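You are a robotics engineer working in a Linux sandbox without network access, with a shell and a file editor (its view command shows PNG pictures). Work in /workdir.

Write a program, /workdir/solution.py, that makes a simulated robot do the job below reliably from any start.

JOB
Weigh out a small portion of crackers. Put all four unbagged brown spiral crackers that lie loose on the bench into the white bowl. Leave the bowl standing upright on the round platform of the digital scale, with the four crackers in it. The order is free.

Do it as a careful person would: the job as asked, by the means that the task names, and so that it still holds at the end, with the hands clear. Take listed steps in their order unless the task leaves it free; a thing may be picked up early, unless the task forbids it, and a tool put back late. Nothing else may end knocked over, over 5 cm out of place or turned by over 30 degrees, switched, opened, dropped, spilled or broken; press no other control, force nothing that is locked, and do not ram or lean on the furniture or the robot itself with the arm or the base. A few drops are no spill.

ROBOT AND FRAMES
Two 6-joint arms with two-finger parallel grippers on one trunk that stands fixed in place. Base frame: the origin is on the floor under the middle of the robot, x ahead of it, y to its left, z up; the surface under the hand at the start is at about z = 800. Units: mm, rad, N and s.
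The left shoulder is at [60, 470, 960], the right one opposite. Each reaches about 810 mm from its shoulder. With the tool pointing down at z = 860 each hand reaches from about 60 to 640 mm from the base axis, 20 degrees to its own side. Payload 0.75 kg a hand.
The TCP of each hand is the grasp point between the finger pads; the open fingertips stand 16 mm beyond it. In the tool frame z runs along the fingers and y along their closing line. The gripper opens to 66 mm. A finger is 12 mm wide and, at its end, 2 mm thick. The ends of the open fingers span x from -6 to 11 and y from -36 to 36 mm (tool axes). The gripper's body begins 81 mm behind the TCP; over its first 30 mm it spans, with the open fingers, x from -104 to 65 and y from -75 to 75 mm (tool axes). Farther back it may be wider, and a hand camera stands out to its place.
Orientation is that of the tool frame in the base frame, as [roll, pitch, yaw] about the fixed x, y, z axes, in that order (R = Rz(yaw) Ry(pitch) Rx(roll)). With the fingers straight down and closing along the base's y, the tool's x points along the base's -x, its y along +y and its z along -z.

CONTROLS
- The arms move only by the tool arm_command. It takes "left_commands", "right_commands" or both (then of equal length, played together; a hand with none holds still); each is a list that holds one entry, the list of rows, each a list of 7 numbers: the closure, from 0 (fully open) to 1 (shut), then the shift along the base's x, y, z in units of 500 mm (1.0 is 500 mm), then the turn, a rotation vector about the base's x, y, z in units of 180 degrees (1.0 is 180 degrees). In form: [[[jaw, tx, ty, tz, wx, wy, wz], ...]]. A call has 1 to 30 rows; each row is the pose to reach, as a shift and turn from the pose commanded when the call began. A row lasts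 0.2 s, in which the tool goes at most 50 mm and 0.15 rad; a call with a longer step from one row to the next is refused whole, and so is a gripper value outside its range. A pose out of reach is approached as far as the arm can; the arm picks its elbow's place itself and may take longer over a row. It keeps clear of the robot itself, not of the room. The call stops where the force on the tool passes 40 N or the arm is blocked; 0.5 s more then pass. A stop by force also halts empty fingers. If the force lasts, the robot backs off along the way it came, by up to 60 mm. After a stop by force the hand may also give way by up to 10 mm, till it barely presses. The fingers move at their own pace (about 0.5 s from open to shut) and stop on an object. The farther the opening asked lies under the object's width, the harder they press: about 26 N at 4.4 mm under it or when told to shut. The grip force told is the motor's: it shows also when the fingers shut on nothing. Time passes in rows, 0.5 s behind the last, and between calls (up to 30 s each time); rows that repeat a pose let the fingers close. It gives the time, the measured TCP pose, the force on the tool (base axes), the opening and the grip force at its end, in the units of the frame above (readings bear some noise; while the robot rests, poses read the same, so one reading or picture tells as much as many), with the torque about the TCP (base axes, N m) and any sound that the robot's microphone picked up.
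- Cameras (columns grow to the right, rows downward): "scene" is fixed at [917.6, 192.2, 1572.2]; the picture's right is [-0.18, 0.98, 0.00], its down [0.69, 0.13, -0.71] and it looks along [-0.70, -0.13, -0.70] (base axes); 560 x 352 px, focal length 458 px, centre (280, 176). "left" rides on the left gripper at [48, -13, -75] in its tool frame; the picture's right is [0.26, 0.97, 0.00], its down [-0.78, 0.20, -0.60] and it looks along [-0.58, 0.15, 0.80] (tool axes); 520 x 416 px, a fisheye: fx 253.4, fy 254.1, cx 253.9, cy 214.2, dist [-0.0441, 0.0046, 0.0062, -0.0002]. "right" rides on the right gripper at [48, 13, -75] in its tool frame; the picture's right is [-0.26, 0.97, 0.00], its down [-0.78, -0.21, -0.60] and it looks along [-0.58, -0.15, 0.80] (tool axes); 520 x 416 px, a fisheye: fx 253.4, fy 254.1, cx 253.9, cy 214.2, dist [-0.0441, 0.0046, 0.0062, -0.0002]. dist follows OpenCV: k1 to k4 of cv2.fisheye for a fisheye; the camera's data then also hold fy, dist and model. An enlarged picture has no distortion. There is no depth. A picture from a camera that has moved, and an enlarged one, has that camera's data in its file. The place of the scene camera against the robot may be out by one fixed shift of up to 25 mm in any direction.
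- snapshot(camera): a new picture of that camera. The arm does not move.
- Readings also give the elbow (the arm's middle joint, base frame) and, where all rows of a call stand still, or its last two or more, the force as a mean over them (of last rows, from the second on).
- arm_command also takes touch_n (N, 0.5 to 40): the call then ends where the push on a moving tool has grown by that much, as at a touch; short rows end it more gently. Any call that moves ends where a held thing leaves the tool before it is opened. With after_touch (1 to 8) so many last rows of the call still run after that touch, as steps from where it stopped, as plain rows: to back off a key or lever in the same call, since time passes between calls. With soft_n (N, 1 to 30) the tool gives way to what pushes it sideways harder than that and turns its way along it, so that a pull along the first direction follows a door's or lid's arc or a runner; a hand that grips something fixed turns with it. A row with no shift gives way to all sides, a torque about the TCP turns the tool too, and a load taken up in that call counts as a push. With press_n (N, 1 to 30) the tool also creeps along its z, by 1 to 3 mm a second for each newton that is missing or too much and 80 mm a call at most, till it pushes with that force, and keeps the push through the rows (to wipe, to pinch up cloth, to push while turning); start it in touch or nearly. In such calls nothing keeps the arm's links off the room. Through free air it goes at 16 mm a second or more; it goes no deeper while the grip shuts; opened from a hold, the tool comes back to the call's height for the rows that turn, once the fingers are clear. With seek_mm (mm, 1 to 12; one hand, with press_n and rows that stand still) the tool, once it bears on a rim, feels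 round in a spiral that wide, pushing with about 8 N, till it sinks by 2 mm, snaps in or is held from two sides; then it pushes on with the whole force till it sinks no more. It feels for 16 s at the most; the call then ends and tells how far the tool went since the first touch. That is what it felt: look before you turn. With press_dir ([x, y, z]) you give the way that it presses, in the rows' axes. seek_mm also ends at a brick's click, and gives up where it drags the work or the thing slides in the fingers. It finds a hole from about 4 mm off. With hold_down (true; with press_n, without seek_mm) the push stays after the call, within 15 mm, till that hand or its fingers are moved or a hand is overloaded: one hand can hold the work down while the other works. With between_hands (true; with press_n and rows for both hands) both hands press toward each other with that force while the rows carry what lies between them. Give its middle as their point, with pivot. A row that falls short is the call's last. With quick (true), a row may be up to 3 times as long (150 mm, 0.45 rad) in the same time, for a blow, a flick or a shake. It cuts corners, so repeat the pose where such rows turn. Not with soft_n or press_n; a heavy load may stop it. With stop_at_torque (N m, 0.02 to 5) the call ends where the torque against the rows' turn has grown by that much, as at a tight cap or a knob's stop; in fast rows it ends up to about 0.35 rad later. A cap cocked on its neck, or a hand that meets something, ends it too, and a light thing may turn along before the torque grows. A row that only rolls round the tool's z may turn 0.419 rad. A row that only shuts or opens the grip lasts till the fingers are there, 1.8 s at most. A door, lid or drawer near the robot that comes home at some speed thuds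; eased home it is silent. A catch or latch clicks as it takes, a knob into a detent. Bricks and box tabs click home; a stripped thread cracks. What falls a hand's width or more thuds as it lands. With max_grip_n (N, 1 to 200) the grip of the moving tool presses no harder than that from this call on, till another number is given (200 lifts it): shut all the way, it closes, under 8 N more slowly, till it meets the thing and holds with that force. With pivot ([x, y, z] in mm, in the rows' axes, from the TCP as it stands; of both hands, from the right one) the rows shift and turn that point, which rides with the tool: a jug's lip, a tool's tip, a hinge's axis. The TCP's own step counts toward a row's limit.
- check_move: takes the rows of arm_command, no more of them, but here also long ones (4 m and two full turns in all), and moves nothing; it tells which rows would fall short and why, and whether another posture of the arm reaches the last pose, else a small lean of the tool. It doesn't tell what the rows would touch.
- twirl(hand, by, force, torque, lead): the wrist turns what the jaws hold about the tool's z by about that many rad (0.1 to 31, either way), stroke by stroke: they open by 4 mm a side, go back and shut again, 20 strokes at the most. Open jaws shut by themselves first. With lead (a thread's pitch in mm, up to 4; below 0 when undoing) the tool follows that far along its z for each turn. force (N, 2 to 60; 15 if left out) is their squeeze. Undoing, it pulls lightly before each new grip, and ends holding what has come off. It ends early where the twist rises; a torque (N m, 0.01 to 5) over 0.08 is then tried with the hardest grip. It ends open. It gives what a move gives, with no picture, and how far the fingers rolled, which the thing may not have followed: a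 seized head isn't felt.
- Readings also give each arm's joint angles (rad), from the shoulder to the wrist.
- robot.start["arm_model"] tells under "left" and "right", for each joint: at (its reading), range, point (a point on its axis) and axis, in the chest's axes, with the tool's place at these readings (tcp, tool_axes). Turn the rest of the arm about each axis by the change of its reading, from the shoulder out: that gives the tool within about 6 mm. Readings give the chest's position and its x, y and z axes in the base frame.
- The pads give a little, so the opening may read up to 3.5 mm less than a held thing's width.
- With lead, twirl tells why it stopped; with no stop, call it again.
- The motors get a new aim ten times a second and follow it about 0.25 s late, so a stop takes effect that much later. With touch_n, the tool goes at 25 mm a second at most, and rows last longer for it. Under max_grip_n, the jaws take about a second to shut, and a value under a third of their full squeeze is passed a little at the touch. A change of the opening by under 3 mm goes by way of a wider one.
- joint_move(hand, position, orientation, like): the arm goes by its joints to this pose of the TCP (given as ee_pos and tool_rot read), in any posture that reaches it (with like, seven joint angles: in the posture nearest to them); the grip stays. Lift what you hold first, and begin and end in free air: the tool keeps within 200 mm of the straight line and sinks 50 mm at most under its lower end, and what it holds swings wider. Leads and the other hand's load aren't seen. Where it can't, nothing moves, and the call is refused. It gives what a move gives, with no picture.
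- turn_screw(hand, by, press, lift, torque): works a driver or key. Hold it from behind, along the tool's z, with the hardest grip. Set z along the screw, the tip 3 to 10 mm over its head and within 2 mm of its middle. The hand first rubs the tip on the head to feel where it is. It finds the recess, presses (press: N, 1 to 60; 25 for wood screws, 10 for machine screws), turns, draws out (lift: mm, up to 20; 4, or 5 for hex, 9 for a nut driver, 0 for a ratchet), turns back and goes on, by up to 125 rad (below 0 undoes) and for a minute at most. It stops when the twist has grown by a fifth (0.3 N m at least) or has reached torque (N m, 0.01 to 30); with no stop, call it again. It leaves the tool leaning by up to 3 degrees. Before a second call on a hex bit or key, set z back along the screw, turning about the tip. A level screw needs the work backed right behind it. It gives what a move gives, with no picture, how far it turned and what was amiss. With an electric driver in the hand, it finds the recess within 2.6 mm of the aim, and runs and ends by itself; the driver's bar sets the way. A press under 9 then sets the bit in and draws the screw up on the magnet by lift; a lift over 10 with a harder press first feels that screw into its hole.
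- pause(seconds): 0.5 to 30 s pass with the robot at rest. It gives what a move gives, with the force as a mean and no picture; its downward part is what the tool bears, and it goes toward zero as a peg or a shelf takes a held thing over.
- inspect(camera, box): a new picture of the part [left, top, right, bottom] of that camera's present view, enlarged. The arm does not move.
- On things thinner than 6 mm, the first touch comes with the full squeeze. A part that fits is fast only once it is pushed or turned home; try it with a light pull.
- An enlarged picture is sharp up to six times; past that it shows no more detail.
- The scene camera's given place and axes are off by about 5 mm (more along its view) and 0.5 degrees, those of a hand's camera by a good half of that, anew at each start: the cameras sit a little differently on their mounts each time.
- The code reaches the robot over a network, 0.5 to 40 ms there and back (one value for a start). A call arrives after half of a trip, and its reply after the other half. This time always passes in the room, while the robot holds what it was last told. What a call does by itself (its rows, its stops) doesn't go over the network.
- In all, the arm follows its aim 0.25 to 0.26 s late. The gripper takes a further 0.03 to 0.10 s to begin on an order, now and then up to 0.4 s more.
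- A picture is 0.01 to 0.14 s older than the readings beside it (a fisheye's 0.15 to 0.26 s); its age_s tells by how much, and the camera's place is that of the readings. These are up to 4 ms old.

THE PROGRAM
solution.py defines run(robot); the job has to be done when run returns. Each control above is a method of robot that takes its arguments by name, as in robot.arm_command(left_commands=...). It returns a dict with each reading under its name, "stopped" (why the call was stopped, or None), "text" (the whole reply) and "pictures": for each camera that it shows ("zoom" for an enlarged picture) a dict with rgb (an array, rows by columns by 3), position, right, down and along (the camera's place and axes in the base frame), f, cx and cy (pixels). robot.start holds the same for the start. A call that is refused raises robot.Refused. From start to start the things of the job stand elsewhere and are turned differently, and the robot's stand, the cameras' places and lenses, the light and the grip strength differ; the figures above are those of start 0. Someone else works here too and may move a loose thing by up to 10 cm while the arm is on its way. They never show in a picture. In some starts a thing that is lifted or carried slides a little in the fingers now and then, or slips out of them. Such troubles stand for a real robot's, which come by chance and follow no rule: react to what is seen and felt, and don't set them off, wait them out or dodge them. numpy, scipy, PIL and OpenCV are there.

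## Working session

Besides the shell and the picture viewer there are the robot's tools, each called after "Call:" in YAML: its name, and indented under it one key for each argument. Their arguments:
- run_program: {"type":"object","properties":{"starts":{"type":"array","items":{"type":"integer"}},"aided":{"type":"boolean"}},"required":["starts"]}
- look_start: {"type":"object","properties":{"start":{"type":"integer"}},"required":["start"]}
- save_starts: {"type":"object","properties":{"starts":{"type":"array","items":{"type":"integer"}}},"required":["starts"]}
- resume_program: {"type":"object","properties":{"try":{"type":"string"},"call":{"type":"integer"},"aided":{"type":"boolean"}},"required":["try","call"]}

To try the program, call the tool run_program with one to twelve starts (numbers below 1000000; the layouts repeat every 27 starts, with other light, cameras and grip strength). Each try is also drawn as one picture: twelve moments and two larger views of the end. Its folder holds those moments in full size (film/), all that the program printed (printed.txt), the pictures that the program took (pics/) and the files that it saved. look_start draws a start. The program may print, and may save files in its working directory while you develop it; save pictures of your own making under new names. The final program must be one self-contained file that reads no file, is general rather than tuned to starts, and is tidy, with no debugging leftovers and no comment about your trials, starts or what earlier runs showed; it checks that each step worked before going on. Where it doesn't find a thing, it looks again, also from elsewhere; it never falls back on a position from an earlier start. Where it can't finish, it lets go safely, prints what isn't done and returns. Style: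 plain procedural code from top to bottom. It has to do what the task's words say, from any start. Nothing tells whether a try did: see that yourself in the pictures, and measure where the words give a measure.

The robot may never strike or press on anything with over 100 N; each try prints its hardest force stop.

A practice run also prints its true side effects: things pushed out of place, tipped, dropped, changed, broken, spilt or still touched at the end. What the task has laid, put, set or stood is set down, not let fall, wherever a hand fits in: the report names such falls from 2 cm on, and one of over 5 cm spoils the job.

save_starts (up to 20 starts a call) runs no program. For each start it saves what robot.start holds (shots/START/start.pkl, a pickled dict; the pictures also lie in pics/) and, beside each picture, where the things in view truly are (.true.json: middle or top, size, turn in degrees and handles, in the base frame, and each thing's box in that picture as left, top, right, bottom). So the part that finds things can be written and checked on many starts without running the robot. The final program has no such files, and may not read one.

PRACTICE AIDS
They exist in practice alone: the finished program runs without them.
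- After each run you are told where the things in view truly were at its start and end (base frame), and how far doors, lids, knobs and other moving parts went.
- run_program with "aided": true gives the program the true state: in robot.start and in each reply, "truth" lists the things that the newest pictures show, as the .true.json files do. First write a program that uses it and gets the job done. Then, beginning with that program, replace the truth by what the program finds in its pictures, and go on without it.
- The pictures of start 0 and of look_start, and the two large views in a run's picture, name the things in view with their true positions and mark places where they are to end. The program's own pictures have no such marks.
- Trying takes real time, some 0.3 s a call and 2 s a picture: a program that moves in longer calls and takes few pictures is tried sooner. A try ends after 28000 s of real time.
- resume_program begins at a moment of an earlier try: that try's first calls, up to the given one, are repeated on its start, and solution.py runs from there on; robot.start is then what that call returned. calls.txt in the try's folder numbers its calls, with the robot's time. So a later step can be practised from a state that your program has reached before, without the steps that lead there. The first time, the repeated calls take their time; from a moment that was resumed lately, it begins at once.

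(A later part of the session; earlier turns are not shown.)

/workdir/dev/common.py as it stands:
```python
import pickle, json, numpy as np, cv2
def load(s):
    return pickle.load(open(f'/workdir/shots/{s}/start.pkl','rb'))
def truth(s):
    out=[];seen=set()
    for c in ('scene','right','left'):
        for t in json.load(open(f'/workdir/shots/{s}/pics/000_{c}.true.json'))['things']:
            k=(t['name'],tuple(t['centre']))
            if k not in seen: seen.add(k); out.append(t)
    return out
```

View /tmp/m.png

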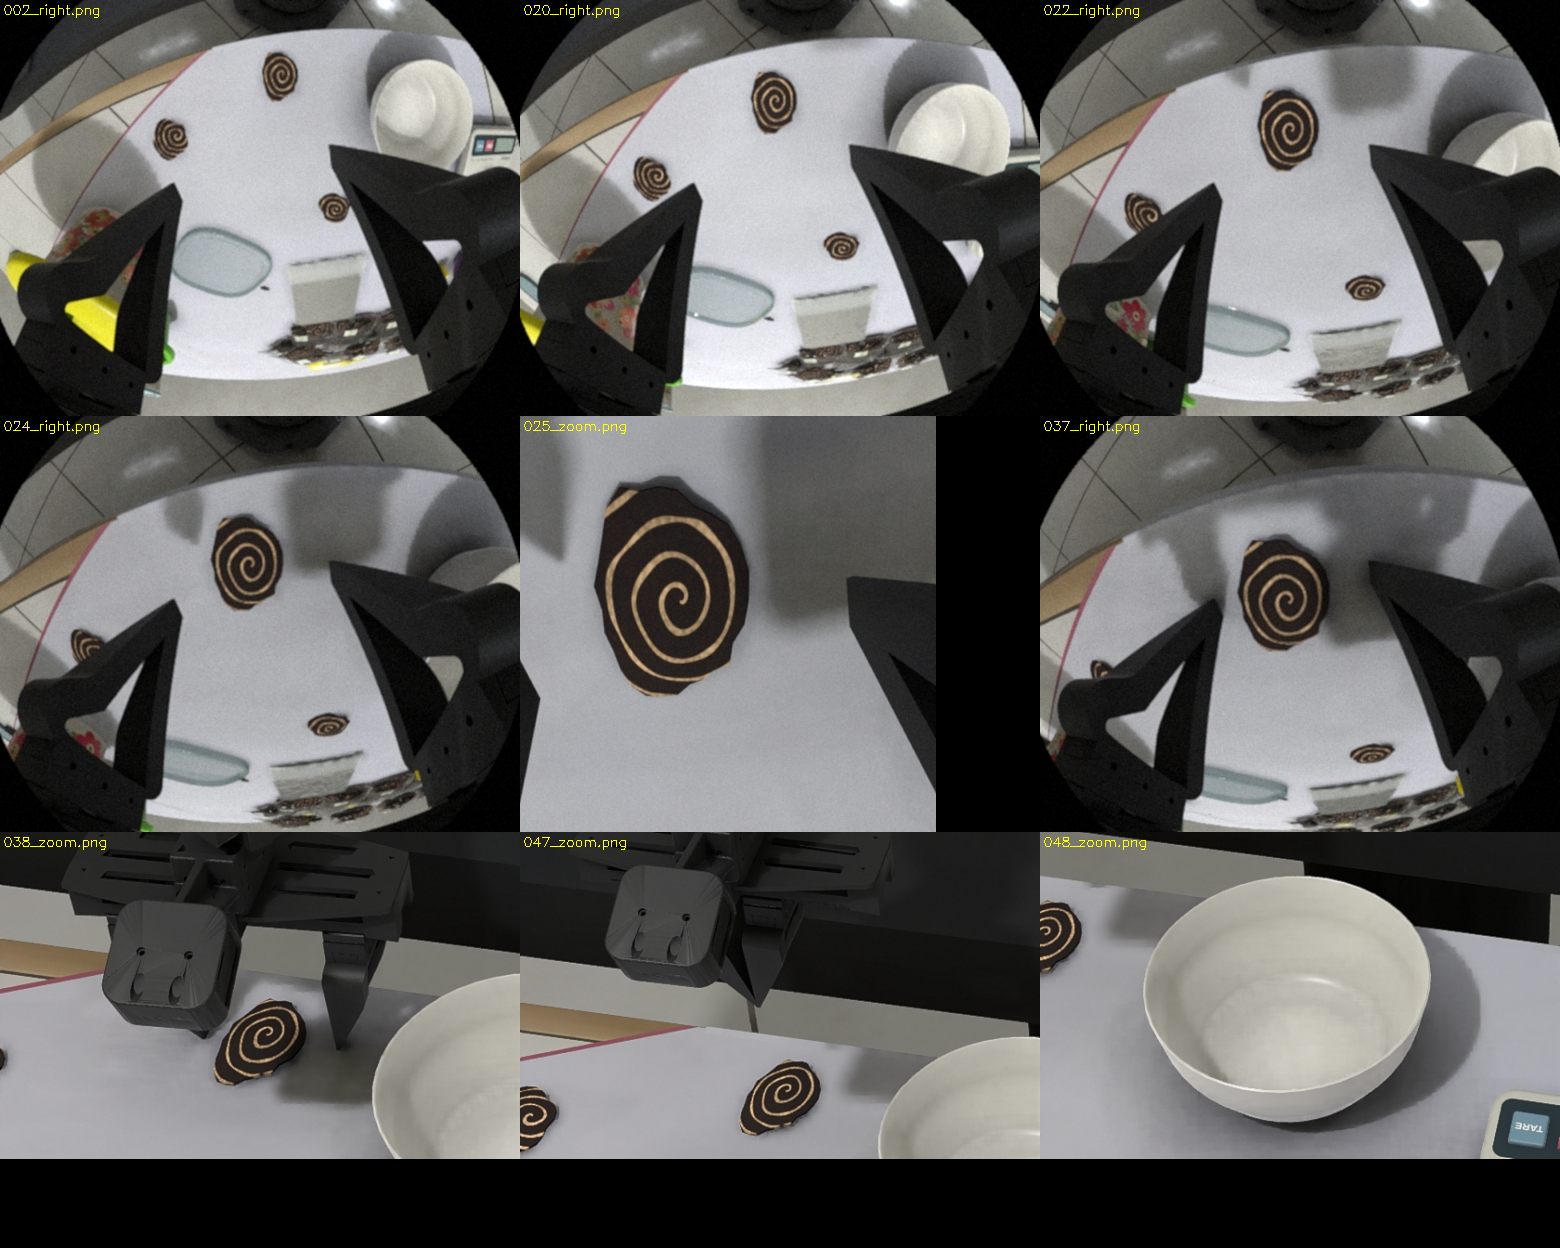

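```bash
cd /workdir/dev; cat > pnp.py <<'E'
from common import *
from scipy.spatial.transform import Rotation as Rot
from scipy.optimize import least_squares
np.set_printoptions(suppress=True,linewidth=200,precision=1)
def axes(p): return np.column_stack([p['right'],p['down'],p['along']])
def proj(p,P,A=None,c=None):
    A=axes(p) if A is None else A; c=p['position'] if c is None else c
    q=(np.asarray(P,float)-c)@A
    if p.get('model')=='fisheye':
        r=np.hypot(q[...,0],q[...,1])+1e-9; t=np.arctan2(r,q[...,2]); k=p['dist']
        d=t*(1+k[0]*t**2+k[1]*t**4+k[2]*t**6+k[3]*t**8)/r
    else: d=1/q[...,2]
    return np.stack([p['cx']+p['f']*d*q[...,0],p['cy']+p.get('fy',p['f'])*d*q[...,1]],-1)
if __name__=='__main__':
    log=pickle.load(open('../runs/003_start0/log.pkl','rb'))
    print(log[2][1]['truth'])
    for s in range(30):
        st=load(s); line=f'{s:2d} '
        for cam in ('scene','right'):
            p=st['pictures'][cam]
            T=[t for t in json.load(open(f'/workdir/shots/{s}/pics/000_{cam}.true.json'))['things'] if 'box' in t and t['name'] in('spiral cracker','power key','tare key','cracker crumb','snack label')]
            if len(T)<4: continue
            P=np.array([t['centre'] for t in T]); uv=np.array([[(t['box'][0]+t['box'][2])/2,(t['box'][1]+t['box'][3])/2] for t in T])
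            o=np.array(st['right_ee_pos']) if cam=='right' else p['position']
            def res(x):
                R=Rot.from_rotvec(x[:3]).as_matrix()
                return np.r_[(proj(p,P,R@axes(p),o+R@(p['position']-o)+x[3:])-uv).ravel(),x[3:]/20,x[:3]/(.1 if cam=='right' else .02)]
            f=least_squares(res,np.zeros(6),loss='soft_l1',x_scale=[.01]*3+[3]*3)
            line+=f'{cam} n={len(T)} rot {np.degrees(f.x[:3])} t {f.x[3:]} res {np.abs(f.fun[:-6]).max():.1f} | '
        print(line)
E
python3 pnp.py
```

```text
[{'name': 'spiral cracker', 'centre': [474.0, -95.0, 802.0], 'size': [57.0, 41.0, 5.0], 'yaw': -157.0, 'tilt': 0, 'foot_top_z': [800.0, 805.0]}, {'name': 'weighing bowl', 'centre': [335.0, 4.0, 828.0], 'size': [136.0, 136.0, 57.0], 'yaw': 20.0, 'tilt': 0, 'foot_top_z': [800.0, 857.0]}, {'name': 'spiral cracker', 'centre': [287.0, -144.0, 803.0], 'size': [58.0, 37.0, 5.0], 'yaw': 173.0, 'tilt': 0, 'foot_top_z': [800.0, 805.0]}, {'name': 'spiral cracker', 'centre': [334.0, -285.0, 803.0], 'size': [55.0, 44.0, 5.0], 'yaw': -28.0, 'tilt': 0, 'foot_top_z': [800.0, 805.0]}, {'name': 'spiral cracker', 'centre': [412.0, 405.0, 803.0], 'size': [58.0, 40.0, 6.0], 'yaw': -31.0, 'tilt': 0, 'foot_top_z': [800.0, 806.0]}, {'name': 'round scale platform', 'centre': [480.0, 170.0, 831.0], 'size': [117.0, 117.0, 9.0], 'yaw': -90.0, 'tilt': 0, 'foot_top_z': [827.0, 836.0]}, {'name': 'power key', 'centre': [380.0, 151.0, 826.0], 'handles': [[380.0, 151.0, 828.0]], 'moves': 'slides', 'axis': [0.0, 0.0, -1.0], 'now': -0.0, 'shut_open': [0.0, 2.0]}, {'name': 'tare key', 'centre': [380.0, 128.0, 826.0], 'handles': [[380.0, 128.0, 828.0]], 'moves': 'slides', 'axis': [0.0, 0.0, -1.0], 'now': -0.0, 'shut_open': [0.0, 2.0]}, {'name': 'digital scale', 'centre': [450.0, 170.0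, 814.0], 'size': [124.0, 190.0, 29.0], 'yaw': -90.0, 'tilt': 0, 'foot_top_z': [800.0, 829.0]}, {'name': 'see-through lid', 'centre': [563.0, -291.0, 806.0], 'size': [161.0, 161.0, 13.0], 'yaw': -42.0, 'tilt': 0, 'foot_top_z': [800.0, 813.0]}, {'name': 'bucket lid', 'centre': [472.0, -472.0, 981.0], 'size': [259.0, 259.0, 42.0], 'yaw': -90.0, 'tilt': 0, 'foot_top_z': [960.0, 1002.0], 'handles': [[472.0, -472.0, 996.0]]}, {'name': 'round flowered jar', 'centre': [469.0, -468.0, 886.0], 'size': [172.0, 172.0, 172.0], 'yaw': 110.0, 'tilt': 0, 'foot_top_z': [800.0, 972.0]}, {'name': 'cracker crumb', 'centre': [645.0, -226.0, 803.0], 'size': [21.0, 17.0, 7.0], 'yaw': -90.0, 'tilt': 3, 'foot_top_z': [799.0, 807.0]}, {'name': 'label bowl', 'centre': [672.0, 243.0, 822.0], 'size': [117.0, 117.0, 44.0], 'yaw': -90.0, 'tilt': 0, 'foot_top_z': [800.0, 844.0]}, {'name': 'snack label', 'centre': [676.0, 241.0, 810.0], 'size': [32.0, 32.0, 0.0], 'yaw': -112.0, 'tilt': 0, 'foot_top_z': [810.0, 810.0]}, {'name': 'zip bag bundle', 'centre': [697.0, -109.0, 806.0], 'size': [138.0, 230.0, 12.0], 'yaw': -91.0, 'tilt': 0, 'foot_top_z': [800.0, 812.0]}]
 0 scene n=6 rot [ 0.1 -0.2 -0.3] t [9.1 7.5 6.2] res 0.6 | right n=6 rot [-0.6 -4.1  1.7] t [-4.4  5.7 -1.4] res 1.8 | 
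 1 scene n=7 rot [-0.3 -0.1 -0.1] t [  4.1 -18.7  -1.6] res 1.3 | right n=6 rot [ 1.5 -3.  -0.1] t [ -3.4 -12.2 -16.6] res 3.5 | 
 2 scene n=6 rot [0.3 0.3 0.2] t [ 1.5 10.4 -6. ] res 1.3 | right n=6 rot [ 1.8 -6.7  1.7] t [-9.9  8.3 -0.2] res 1.8 | 
 3 scene n=6 rot [ 0.2 -0.6 -0. ] t [  7.5 -12.7  -7.4] res 0.6 | right n=6 rot [2.8 1.1 1.5] t [-8.9  0.2  1.1] res 1.0 | 
 4 scene n=6 rot [0.1 0.1 0.3] t [ 1.1 -6.6 -3.9] res 1.1 | right n=6 rot [ 3.6 -1.7  3.1] t [-7.3  0.1 -5. ] res 5.0 | 
 5 scene n=6 rot [ 0.2  0.4 -0.3] t [ -5.3   4.4 -12.6] res 1.4 | right n=6 rot [-0.  -2.5  0.6] t [ 0.5  0.3 -4.1] res 0.8 | 
 6 scene n=6 rot [ 0.   0.2 -0.3] t [  3.8   5.8 -12.5] res 2.4 | right n=5 rot [ 1.4 -2.6  2.8] t [-4.  -8.2 -9.7] res 1.5 | 
 7 scene n=8 rot [ 0.2  0.2 -0.2] t [11.  -0.5 -6.6] res 1.6 | right n=6 rot [ 0.7  0.9 -2.6] t [-5.7 -8.7 -0.7] res 1.5 | 
 8 scene n=6 rot [-0.4  0.1  0. ] t [ 9.   6.9 -9. ] res 1.2 | right n=6 rot [ 0.   0.6 -0.9] t [-4.8 -7.  -0.5] res 1.6 | 
 9 scene n=6 rot [-0.6 -0.5 -0.3] t [-11.1   0.9  -5.6] res 1.0 | 
10 scene n=6 rot [-0.3  0.1  0.2] t [ 1.7 -5.1 -6.1] res 1.6 | right n=6 rot [2.1 0.2 0.1] t [-5.8  2.4  1.4] res 3.3 | 
11 scene n=8 rot [-0.5 -0.1  0.1] t [  0.1   3.4 -15. ] res 6.8 | right n=5 rot [-1.2 -4.7 -2.9] t [-26.9  -0.8  -0.6] res 2.4 | 
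12 scene n=7 rot [-0.3 -0.4 -0.2] t [-1.5 -3.1 -6.7] res 0.8 | right n=5 rot [-3.6 -3.2  3.1] t [-2.8  5.5  4. ] res 0.5 | 
13 scene n=6 rot [0.5 0.4 0.5] t [-7.   4.2 -5.3] res 1.5 | right n=7 rot [2.6 0.5 1.3] t [ 4.6 -0.8 -0.8] res 2.9 | 
14 scene n=6 rot [ 0.5 -0.4 -0.3] t [  6.4   4.2 -10.5] res 1.3 | right n=6 rot [ 3.3  1.6 -2.6] t [-11.3  -6.4  -3.6] res 0.7 | 
15 scene n=8 rot [ 0.   0.5 -0.6] t [11.3 -0.5 -0.6] res 3.3 | right n=6 rot [ 1.5  1.  -1.3] t [-1.7 -3.8  3.2] res 8.6 | 
16 scene n=8 rot [ 0.2  0.5 -0.4] t [15.4  3.5 -9.4] res 1.0 | right n=7 rot [ 1.6  1.6 -1.6] t [ 3.7 -7.5 -1.9] res 3.1 | 
17 scene n=7 rot [ 0.2  0.2 -0.2] t [ 9.1  4.6 -1.3] res 1.4 | right n=6 rot [ 0.5  1.7 -4.2] t [1.4 4.2 8.4] res 3.8 | 
18 scene n=6 rot [-0.5  0.1  0.2] t [ -4.1 -16.4 -15.8] res 1.3 | right n=6 rot [ 0.5  0.  -1.2] t [-6.   1.8  7.4] res 2.1 | 
19 scene n=6 rot [-0.   0.6 -0.2] t [-5.1  5.5 -4.6] res 0.6 | 
20 scene n=7 rot [ 0.1 -0.3  0.1] t [9.3 0.7 0.4] res 0.8 | right n=6 rot [ 1.9 -2.5 -3.8] t [-4.9  1.7  0.2] res 3.2 | 
21 scene n=7 rot [ 0.3 -0.2 -0.2] t [7.6 3.7 3.3] res 1.3 | right n=5 rot [ 0.4 -0.8  1.5] t [ 0.8  7.6 -3.4] res 2.5 | 
22 scene n=6 rot [ 0.6  0.1 -0.4] t [ -2.5   0.4 -12.3] res 1.3 | right n=6 rot [ 3.4  1.5 -1. ] t [ 2.7 -7.1 -6.5] res 1.8 | 
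23 scene n=6 rot [ 0.7  0.2 -0. ] t [ 1.7 16.4 -5.7] res 1.0 | right n=6 rot [ 1.6 -0.1  2.2] t [-2.8 -3.8  1.8] res 1.6 | 
24 scene n=6 rot [ 0.2  0.4 -0.2] t [  9.3 -14.4  -6.8] res 0.9 | right n=5 rot [-1.4 -0.6  3.2] t [-12.5  11.    3.5] res 1.1 | 
25 scene n=6 rot [ 0.7 -0.  -0. ] t [-2.7  8.1  0.8] res 0.5 | right n=7 rot [ 1.9 -1.2  0.2] t [-12.6   1.    3.5] res 8.6 | 
26 scene n=6 rot [ 0.2 -0.  -0. ] t [ 2.3 -8.7 -6.9] res 1.0 | right n=6 rot [ 0.5 -3.  -3.7] t [-10.8  -7.7  -0.1] res 3.7 | 
27 scene n=6 rot [-0.2  0.1 -0.1] t [ 0.9 12.4 -7.9] res 1.0 | right n=6 rot [-0.8 -3.5  1.9] t [-2.3  3.4  3.2] res 1.4 | 
28 scene n=6 rot [-0.1  0.3 -0.7] t [ -6.5 -15.8  -6.3] res 1.2 | right n=6 rot [ 1.5 -4.  -0.1] t [-10.4 -11.9 -15.8] res 2.4 | 
29 scene n=6 rot [-0.   0.5 -0.1] t [  5.4  13.2 -10.8] res 0.8 | right n=6 rot [ 2.1 -5.4  1.2] t [-1.  11.   2.1] res 1.0 | 
```

```bash
cd /workdir; cat > solution.py <<'E'
import numpy as np, pickle, time
from scipy.spatial.transform import Rotation as Rot
def proj(p,P):
    q=(np.asarray(P,float)-p['position'])@np.column_stack([p['right'],p['down'],p['along']])
    if p.get('model')=='fisheye':
        r=np.hypot(q[...,0],q[...,1])+1e-9; t=np.arctan2(r,q[...,2]); k=p['dist']
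        d=t*(1+k[0]*t**2+k[1]*t**4+k[2]*t**6+k[3]*t**8)/r
    else: d=1/q[...,2]
    return np.stack([p['cx']+p['f']*d*q[...,0],p['cy']+p.get('fy',p['f'])*d*q[...,1]],-1)
def run(robot):
    log=[('start',robot.start,robot.start)]
    st={'r':robot.start}
    def pose(h):
        r=st['r']; return np.array(r[h+'_ee_pos']), Rot.from_euler('xyz',r[h+'_tool_rot'])
    def down(yaw,tilt=0): return Rot.from_euler('z',yaw)*Rot.from_euler('y',-tilt)*Rot.from_euler('xyz',[np.pi,0,np.pi])
    cmd={h:[pose(h)[0],down(0)] for h in ('left','right')}
    def go(h,p,R,jaw=0,step=30,**k):
        d=np.array(p)-cmd[h][0]; w=(R*cmd[h][1].inv()).as_rotvec()
        n=int(max(1,np.ceil(np.linalg.norm(d)/step),np.ceil(np.linalg.norm(w)/.12)))
        rows=[[jaw,*(d*i/n/500),*(w*i/n/np.pi)] for i in range(1,n+1)]
        rows=[[float(v) for v in r] for r in rows]; rows+=rows[-1:]*2
        r=robot.arm_command(**{h+'_commands':[rows]},**k); st['r']=r
        cmd[h]=[np.array(p,float),R]
        q,Q=pose(h)
        if r['stopped']: print(r['stopped'])
        return r
    def snap(c,tag):
        r=robot.snapshot(camera=c); log.append((tag,r,st['r'])); return r
    def zoom(P,w,tag):
        u=proj(robot.start['pictures']['scene'],P)
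        r=robot.inspect(camera='scene',box=[int(max(0,u[0]-w)),int(max(0,u[1]-w*.63)),int(min(560,u[0]+w)),int(min(352,u[1]+w*.63))]); log.append((tag,r,st['r']))
    T=robot.start['truth']
    cs=sorted([t['centre'] for t in T if t['name']=='spiral cracker'],key=lambda c:c[1])
    for i,c in enumerate(cs): zoom(c,45,f'ref{i}')
    for n in ('weighing bowl','digital scale'): zoom([t['centre'] for t in T if t['name']==n][0],85,n)
    for h,idx in (('right',(1,2)),('left',(3,))):
        home=cmd[h][0].copy()
        for i in idx:
            c=np.array(cs[i]); far=np.hypot(c[0]-60,abs(c[1])-470)>560
            tl=.25 if far else 0
            b=np.arctan2(c[1]-(470 if h=='left' else -470),c[0]-60)
            def R(y): return Rot.from_rotvec(tl*np.array([np.sin(b),-np.cos(b),0]))*down(y)
            for z,y in [(1000,0),(920,0),(870,0),(870,.7),(870,-.7),(870,0),(835,0),(880,0),(1000,0)]:
                go(h,[c[0],c[1],z],R(y)); snap(h,f'{h} {i} {z} {y}')
                if z==835:
                    r=robot.inspect(camera=h,box=[160,60,350,250]); log.append((f'{h} {i} {z} zoom',r,st['r']))
        go(h,home,down(0))
    pickle.dump(log,open('log.pkl','wb'))
E
```

```text
(no output)
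```

Call:
run_program:
  starts: [0,1,2,12]
  aided: true

```text
start 0: the program ran to its end; ended at 58 s after 65 calls; force stops 0; side effects: none; picture: runs/004_start0/film.png
truly, at the start (base frame, mm): spiral cracker middle [474.0, -95.0, 802.0], turned -157.0 degrees; weighing bowl middle [335.0, 4.0, 828.0], turned 20.0 degrees; spiral cracker middle [287.0, -144.0, 803.0], turned 173.0 degrees; spiral cracker middle [334.0, -285.0, 803.0], turned -28.0 degrees; spiral cracker middle [412.0, 405.0, 803.0], turned -31.0 degrees; round scale platform middle [480.0, 170.0, 831.0], turned -90.0 degrees; power key middle [380.0, 151.0, 826.0], slid to -0.0 (shut 0.0, open 2.0); tare key middle [380.0, 128.0, 826.0], slid to -0.0 (shut 0.0, open 2.0); digital scale middle [450.0, 170.0, 814.0], turned -90.0 degrees; label bowl middle [672.0, 243.0, 822.0], turned -90.0 degrees; snack label middle [676.0, 241.0, 810.0], turned -112.0 degrees; see-through lid middle [563.0, -291.0, 806.0], turned -42.0 degrees
truly, at the end (base frame, mm): spiral cracker middle [474.0, -95.0, 802.0], turned -157.0 degrees; weighing bowl middle [335.0, 4.0, 828.0], turned 20.0 degrees; spiral cracker middle [287.0, -144.0, 803.0], turned 173.0 degrees; spiral cracker middle [334.0, -285.0, 803.0], turned -28.0 degrees; spiral cracker middle [412.0, 405.0, 803.0], turned -31.0 degrees; round scale platform middle [480.0, 170.0, 831.0], turned -90.0 degrees; power key middle [380.0, 151.0, 826.0], slid to -0.0 (shut 0.0, open 2.0); tare key middle [380.0, 128.0, 826.0], slid to -0.0 (shut 0.0, open 2.0); digital scale middle [450.0, 170.0, 814.0], turned -90.0 degrees; label bowl middle [672.0, 243.0, 822.0], turned -90.0 degrees; snack label middle [676.0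, 241.0, 810.0], turned -112.0 degrees; see-through lid middle [563.0, -291.0, 806.0], turned -42.0 degrees; bucket lid middle [472.0, -472.0, 981.0], turned -90.0 degrees
truly, parts that move: power key slides from 0 (shut) to 2 (open) mm: -0 at the start, -0 to -0 on the way, -0 at the end; tare key slides from 0 (shut) to 2 (open) mm: -0 at the start, -0 to -0 on the way, -0 at the end; tape roll turns from 0 (shut) to 360 (open) degrees: 0 at the start, 0 to 0 on the way, 0 at the end

start 1: the program ran to its end; ended at 56 s after 65 calls; force stops 0; side effects: none; picture: runs/004_start1/film.png
truly, at the start (base frame, mm): spiral cracker middle [525.0, -125.0, 802.0], turned 176.0 degrees; weighing bowl middle [445.0, 10.0, 828.0], turned -164.0 degrees; spiral cracker middle [392.0, -117.0, 803.0], turned 159.0 degrees; spiral cracker middle [441.0, -199.0, 803.0], turned 43.0 degrees; spiral cracker middle [381.0, 353.0, 803.0], turned 67.0 degrees; round scale platform middle [530.0, 170.0, 831.0], turned -90.0 degrees; power key middle [430.0, 151.0, 826.0], slid to -0.0 (shut 0.0, open 2.0); tare key middle [430.0, 128.0, 826.0], slid to -0.0 (shut 0.0, open 2.0); digital scale middle [500.0, 170.0, 814.0], turned -90.0 degrees; bucket lid middle [522.0, -472.0, 981.0], turned -90.0 degrees; see-through lid middle [613.0, -291.0, 806.0], turned -42.0 degrees; round flowered jar middle [519.0, -468.0, 886.0], turned 110.0 degrees; cracker crumb middle [695.0, -226.0, 803.0], turned -90.0 degrees
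truly, at the end (base frame, mm): spiral cracker middle [525.0, -125.0, 802.0], turned 176.0 degrees; weighing bowl middle [375.0, 1.0, 828.0], turned -166.0 degrees; spiral cracker middle [392.0, -117.0, 803.0], turned 159.0 degrees; spiral cracker middle [441.0, -199.0, 803.0], turned 43.0 degrees; spiral cracker middle [381.0, 353.0, 803.0], turned 67.0 degrees; round scale platform middle [530.0, 170.0, 831.0], turned -90.0 degrees; power key middle [430.0, 151.0, 826.0], slid to -0.0 (shut 0.0, open 2.0); tare key middle [430.0, 128.0, 826.0], slid to -0.0 (shut 0.0, open 2.0); digital scale middle [500.0, 170.0, 814.0], turned -90.0 degrees; bucket lid middle [522.0, -472.0, 981.0], turned -90.0 degrees; see-through lid middle [613.0, -291.0, 806.0], turned -42.0 degrees; round flowered jar middle [519.0, -468.0, 886.0], turned 110.0 degrees; cracker crumb middle [695.0, -226.0, 803.0], turned -90.0 degrees
truly, parts that move: power key slides from 0 (shut) to 2 (open) mm: -0 at the start, -0 to -0 on the way, -0 at the end; tare key slides from 0 (shut) to 2 (open) mm: -0 at the start, -0 to -0 on the way, -0 at the end

start 2: the program ran to its end; ended at 59 s after 65 calls; force stops 0; side effects: none; picture: runs/004_start2/film.png
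truly, at the start (base frame, mm): spiral cracker middle [499.0, -81.0, 802.0], turned 158.0 degrees; weighing bowl middle [319.0, 4.0, 828.0], turned 71.0 degrees; spiral cracker middle [305.0, -169.0, 803.0], turned -36.0 degrees; spiral cracker middle [318.0, -259.0, 803.0], turned 76.0 degrees; spiral cracker middle [467.0, 345.0, 803.0], turned -56.0 degrees; round scale platform middle [480.0, 170.0, 831.0], turned -90.0 degrees; tare key middle [380.0, 128.0, 826.0], slid to -0.0 (shut 0.0, open 2.0); power key middle [380.0, 151.0, 826.0], slid to -0.0 (shut 0.0, open 2.0); digital scale middle [450.0, 170.0, 814.0], turned -90.0 degrees; bucket lid middle [472.0, -472.0, 981.0], turned -90.0 degrees
truly, at the end (base frame, mm): spiral cracker middle [499.0, -81.0, 802.0], turned 158.0 degrees; weighing bowl middle [319.0, 4.0, 828.0], turned 71.0 degrees; spiral cracker middle [305.0, -169.0, 803.0], turned -36.0 degrees; spiral cracker middle [318.0, -259.0, 803.0], turned 76.0 degrees; spiral cracker middle [467.0, 345.0, 803.0], turned -56.0 degrees; round scale platform middle [480.0, 170.0, 831.0], turned -90.0 degrees; tare key middle [380.0, 128.0, 826.0], slid to -0.0 (shut 0.0, open 2.0); power key middle [380.0, 151.0, 826.0], slid to -0.0 (shut 0.0, open 2.0); digital scale middle [450.0, 170.0, 814.0], turned -90.0 degrees; bucket lid middle [472.0, -472.0, 981.0], turned -90.0 degrees; see-through lid middle [563.0, -291.0, 806.0], turned -42.0 degrees
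truly, parts that move: tare key slides from 0 (shut) to 2 (open) mm: -0 at the start, -0 to -0 on the way, -0 at the end; power key slides from 0 (shut) to 2 (open) mm: -0 at the start, -0 to -0 on the way, -0 at the end; tape roll turns from 0 (shut) to 360 (open) degrees: 0 at the start, 0 to 0 on the way, 0 at the end

start 12: the program ran to its end; ended at 56 s after 65 calls; force stops 0; side effects: none; picture: runs/004_start12/film.png
truly, at the start (base frame, mm): spiral cracker middle [399.0, -177.0, 802.0], turned -160.0 degrees; weighing bowl middle [254.0, -52.0, 828.0], turned 172.0 degrees; spiral cracker middle [224.0, -225.0, 803.0], turned -122.0 degrees; spiral cracker middle [322.0, -294.0, 803.0], turned 124.0 degrees; spiral cracker middle [257.0, 311.0, 803.0], turned -57.0 degrees; round scale platform middle [430.0, 120.0, 831.0], turned -90.0 degrees; tare key middle [330.0, 78.0, 826.0], slid to -0.0 (shut 0.0, open 2.0); power key middle [330.0, 101.0, 826.0], slid to -0.0 (shut 0.0, open 2.0); digital scale middle [400.0, 120.0, 814.0], turned -90.0 degrees; see-through lid middle [513.0, -341.0, 806.0], turned -42.0 degrees; bucket lid middle [422.0, -522.0, 981.0], turned -90.0 degrees; cracker crumb middle [595.0, -276.0, 803.0], turned -90.0 degrees; round flowered jar middle [419.0, -518.0, 886.0], turned 110.0 degrees; zip bag bundle middle [647.0, -159.0, 806.0], turned -91.0 degrees; zip bag middle [663.0, -161.0, 813.0]; zip bag middle [669.0, -162.0, 813.0]
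truly, at the end (base frame, mm): spiral cracker middle [399.0, -177.0, 802.0], turned -160.0 degrees; weighing bowl middle [254.0, -52.0, 828.0], turned 172.0 degrees; spiral cracker middle [224.0, -225.0, 803.0], turned -122.0 degrees; spiral cracker middle [322.0, -294.0, 803.0], turned 124.0 degrees; spiral cracker middle [257.0, 311.0, 803.0], turned -57.0 degrees; round scale platform middle [430.0, 120.0, 831.0], turned -90.0 degrees; tare key middle [330.0, 78.0, 826.0], slid to -0.0 (shut 0.0, open 2.0); power key middle [330.0, 101.0, 826.0], slid to -0.0 (shut 0.0, open 2.0); digital scale middle [400.0, 120.0, 814.0], turned -90.0 degrees; see-through lid middle [513.0, -341.0, 806.0], turned -42.0 degrees; bucket lid middle [422.0, -522.0, 981.0], turned -90.0 degrees; cracker crumb middle [595.0, -276.0, 803.0], turned -90.0 degrees; round flowered jar middle [419.0, -518.0, 886.0], turned 110.0 degrees; zip bag bundle middle [647.0, -159.0, 806.0], turned -91.0 degrees; zip bag middle [663.0, -161.0, 813.0]; zip bag middle [669.0, -162.0, 813.0]
truly, parts that move: tare key slides from 0 (shut) to 2 (open) mm: -0 at the start, -0 to -0 on the way, -0 at the end; power key slides from 0 (shut) to 2 (open) mm: -0 at the start, -0 to -0 on the way, -0 at the end
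```

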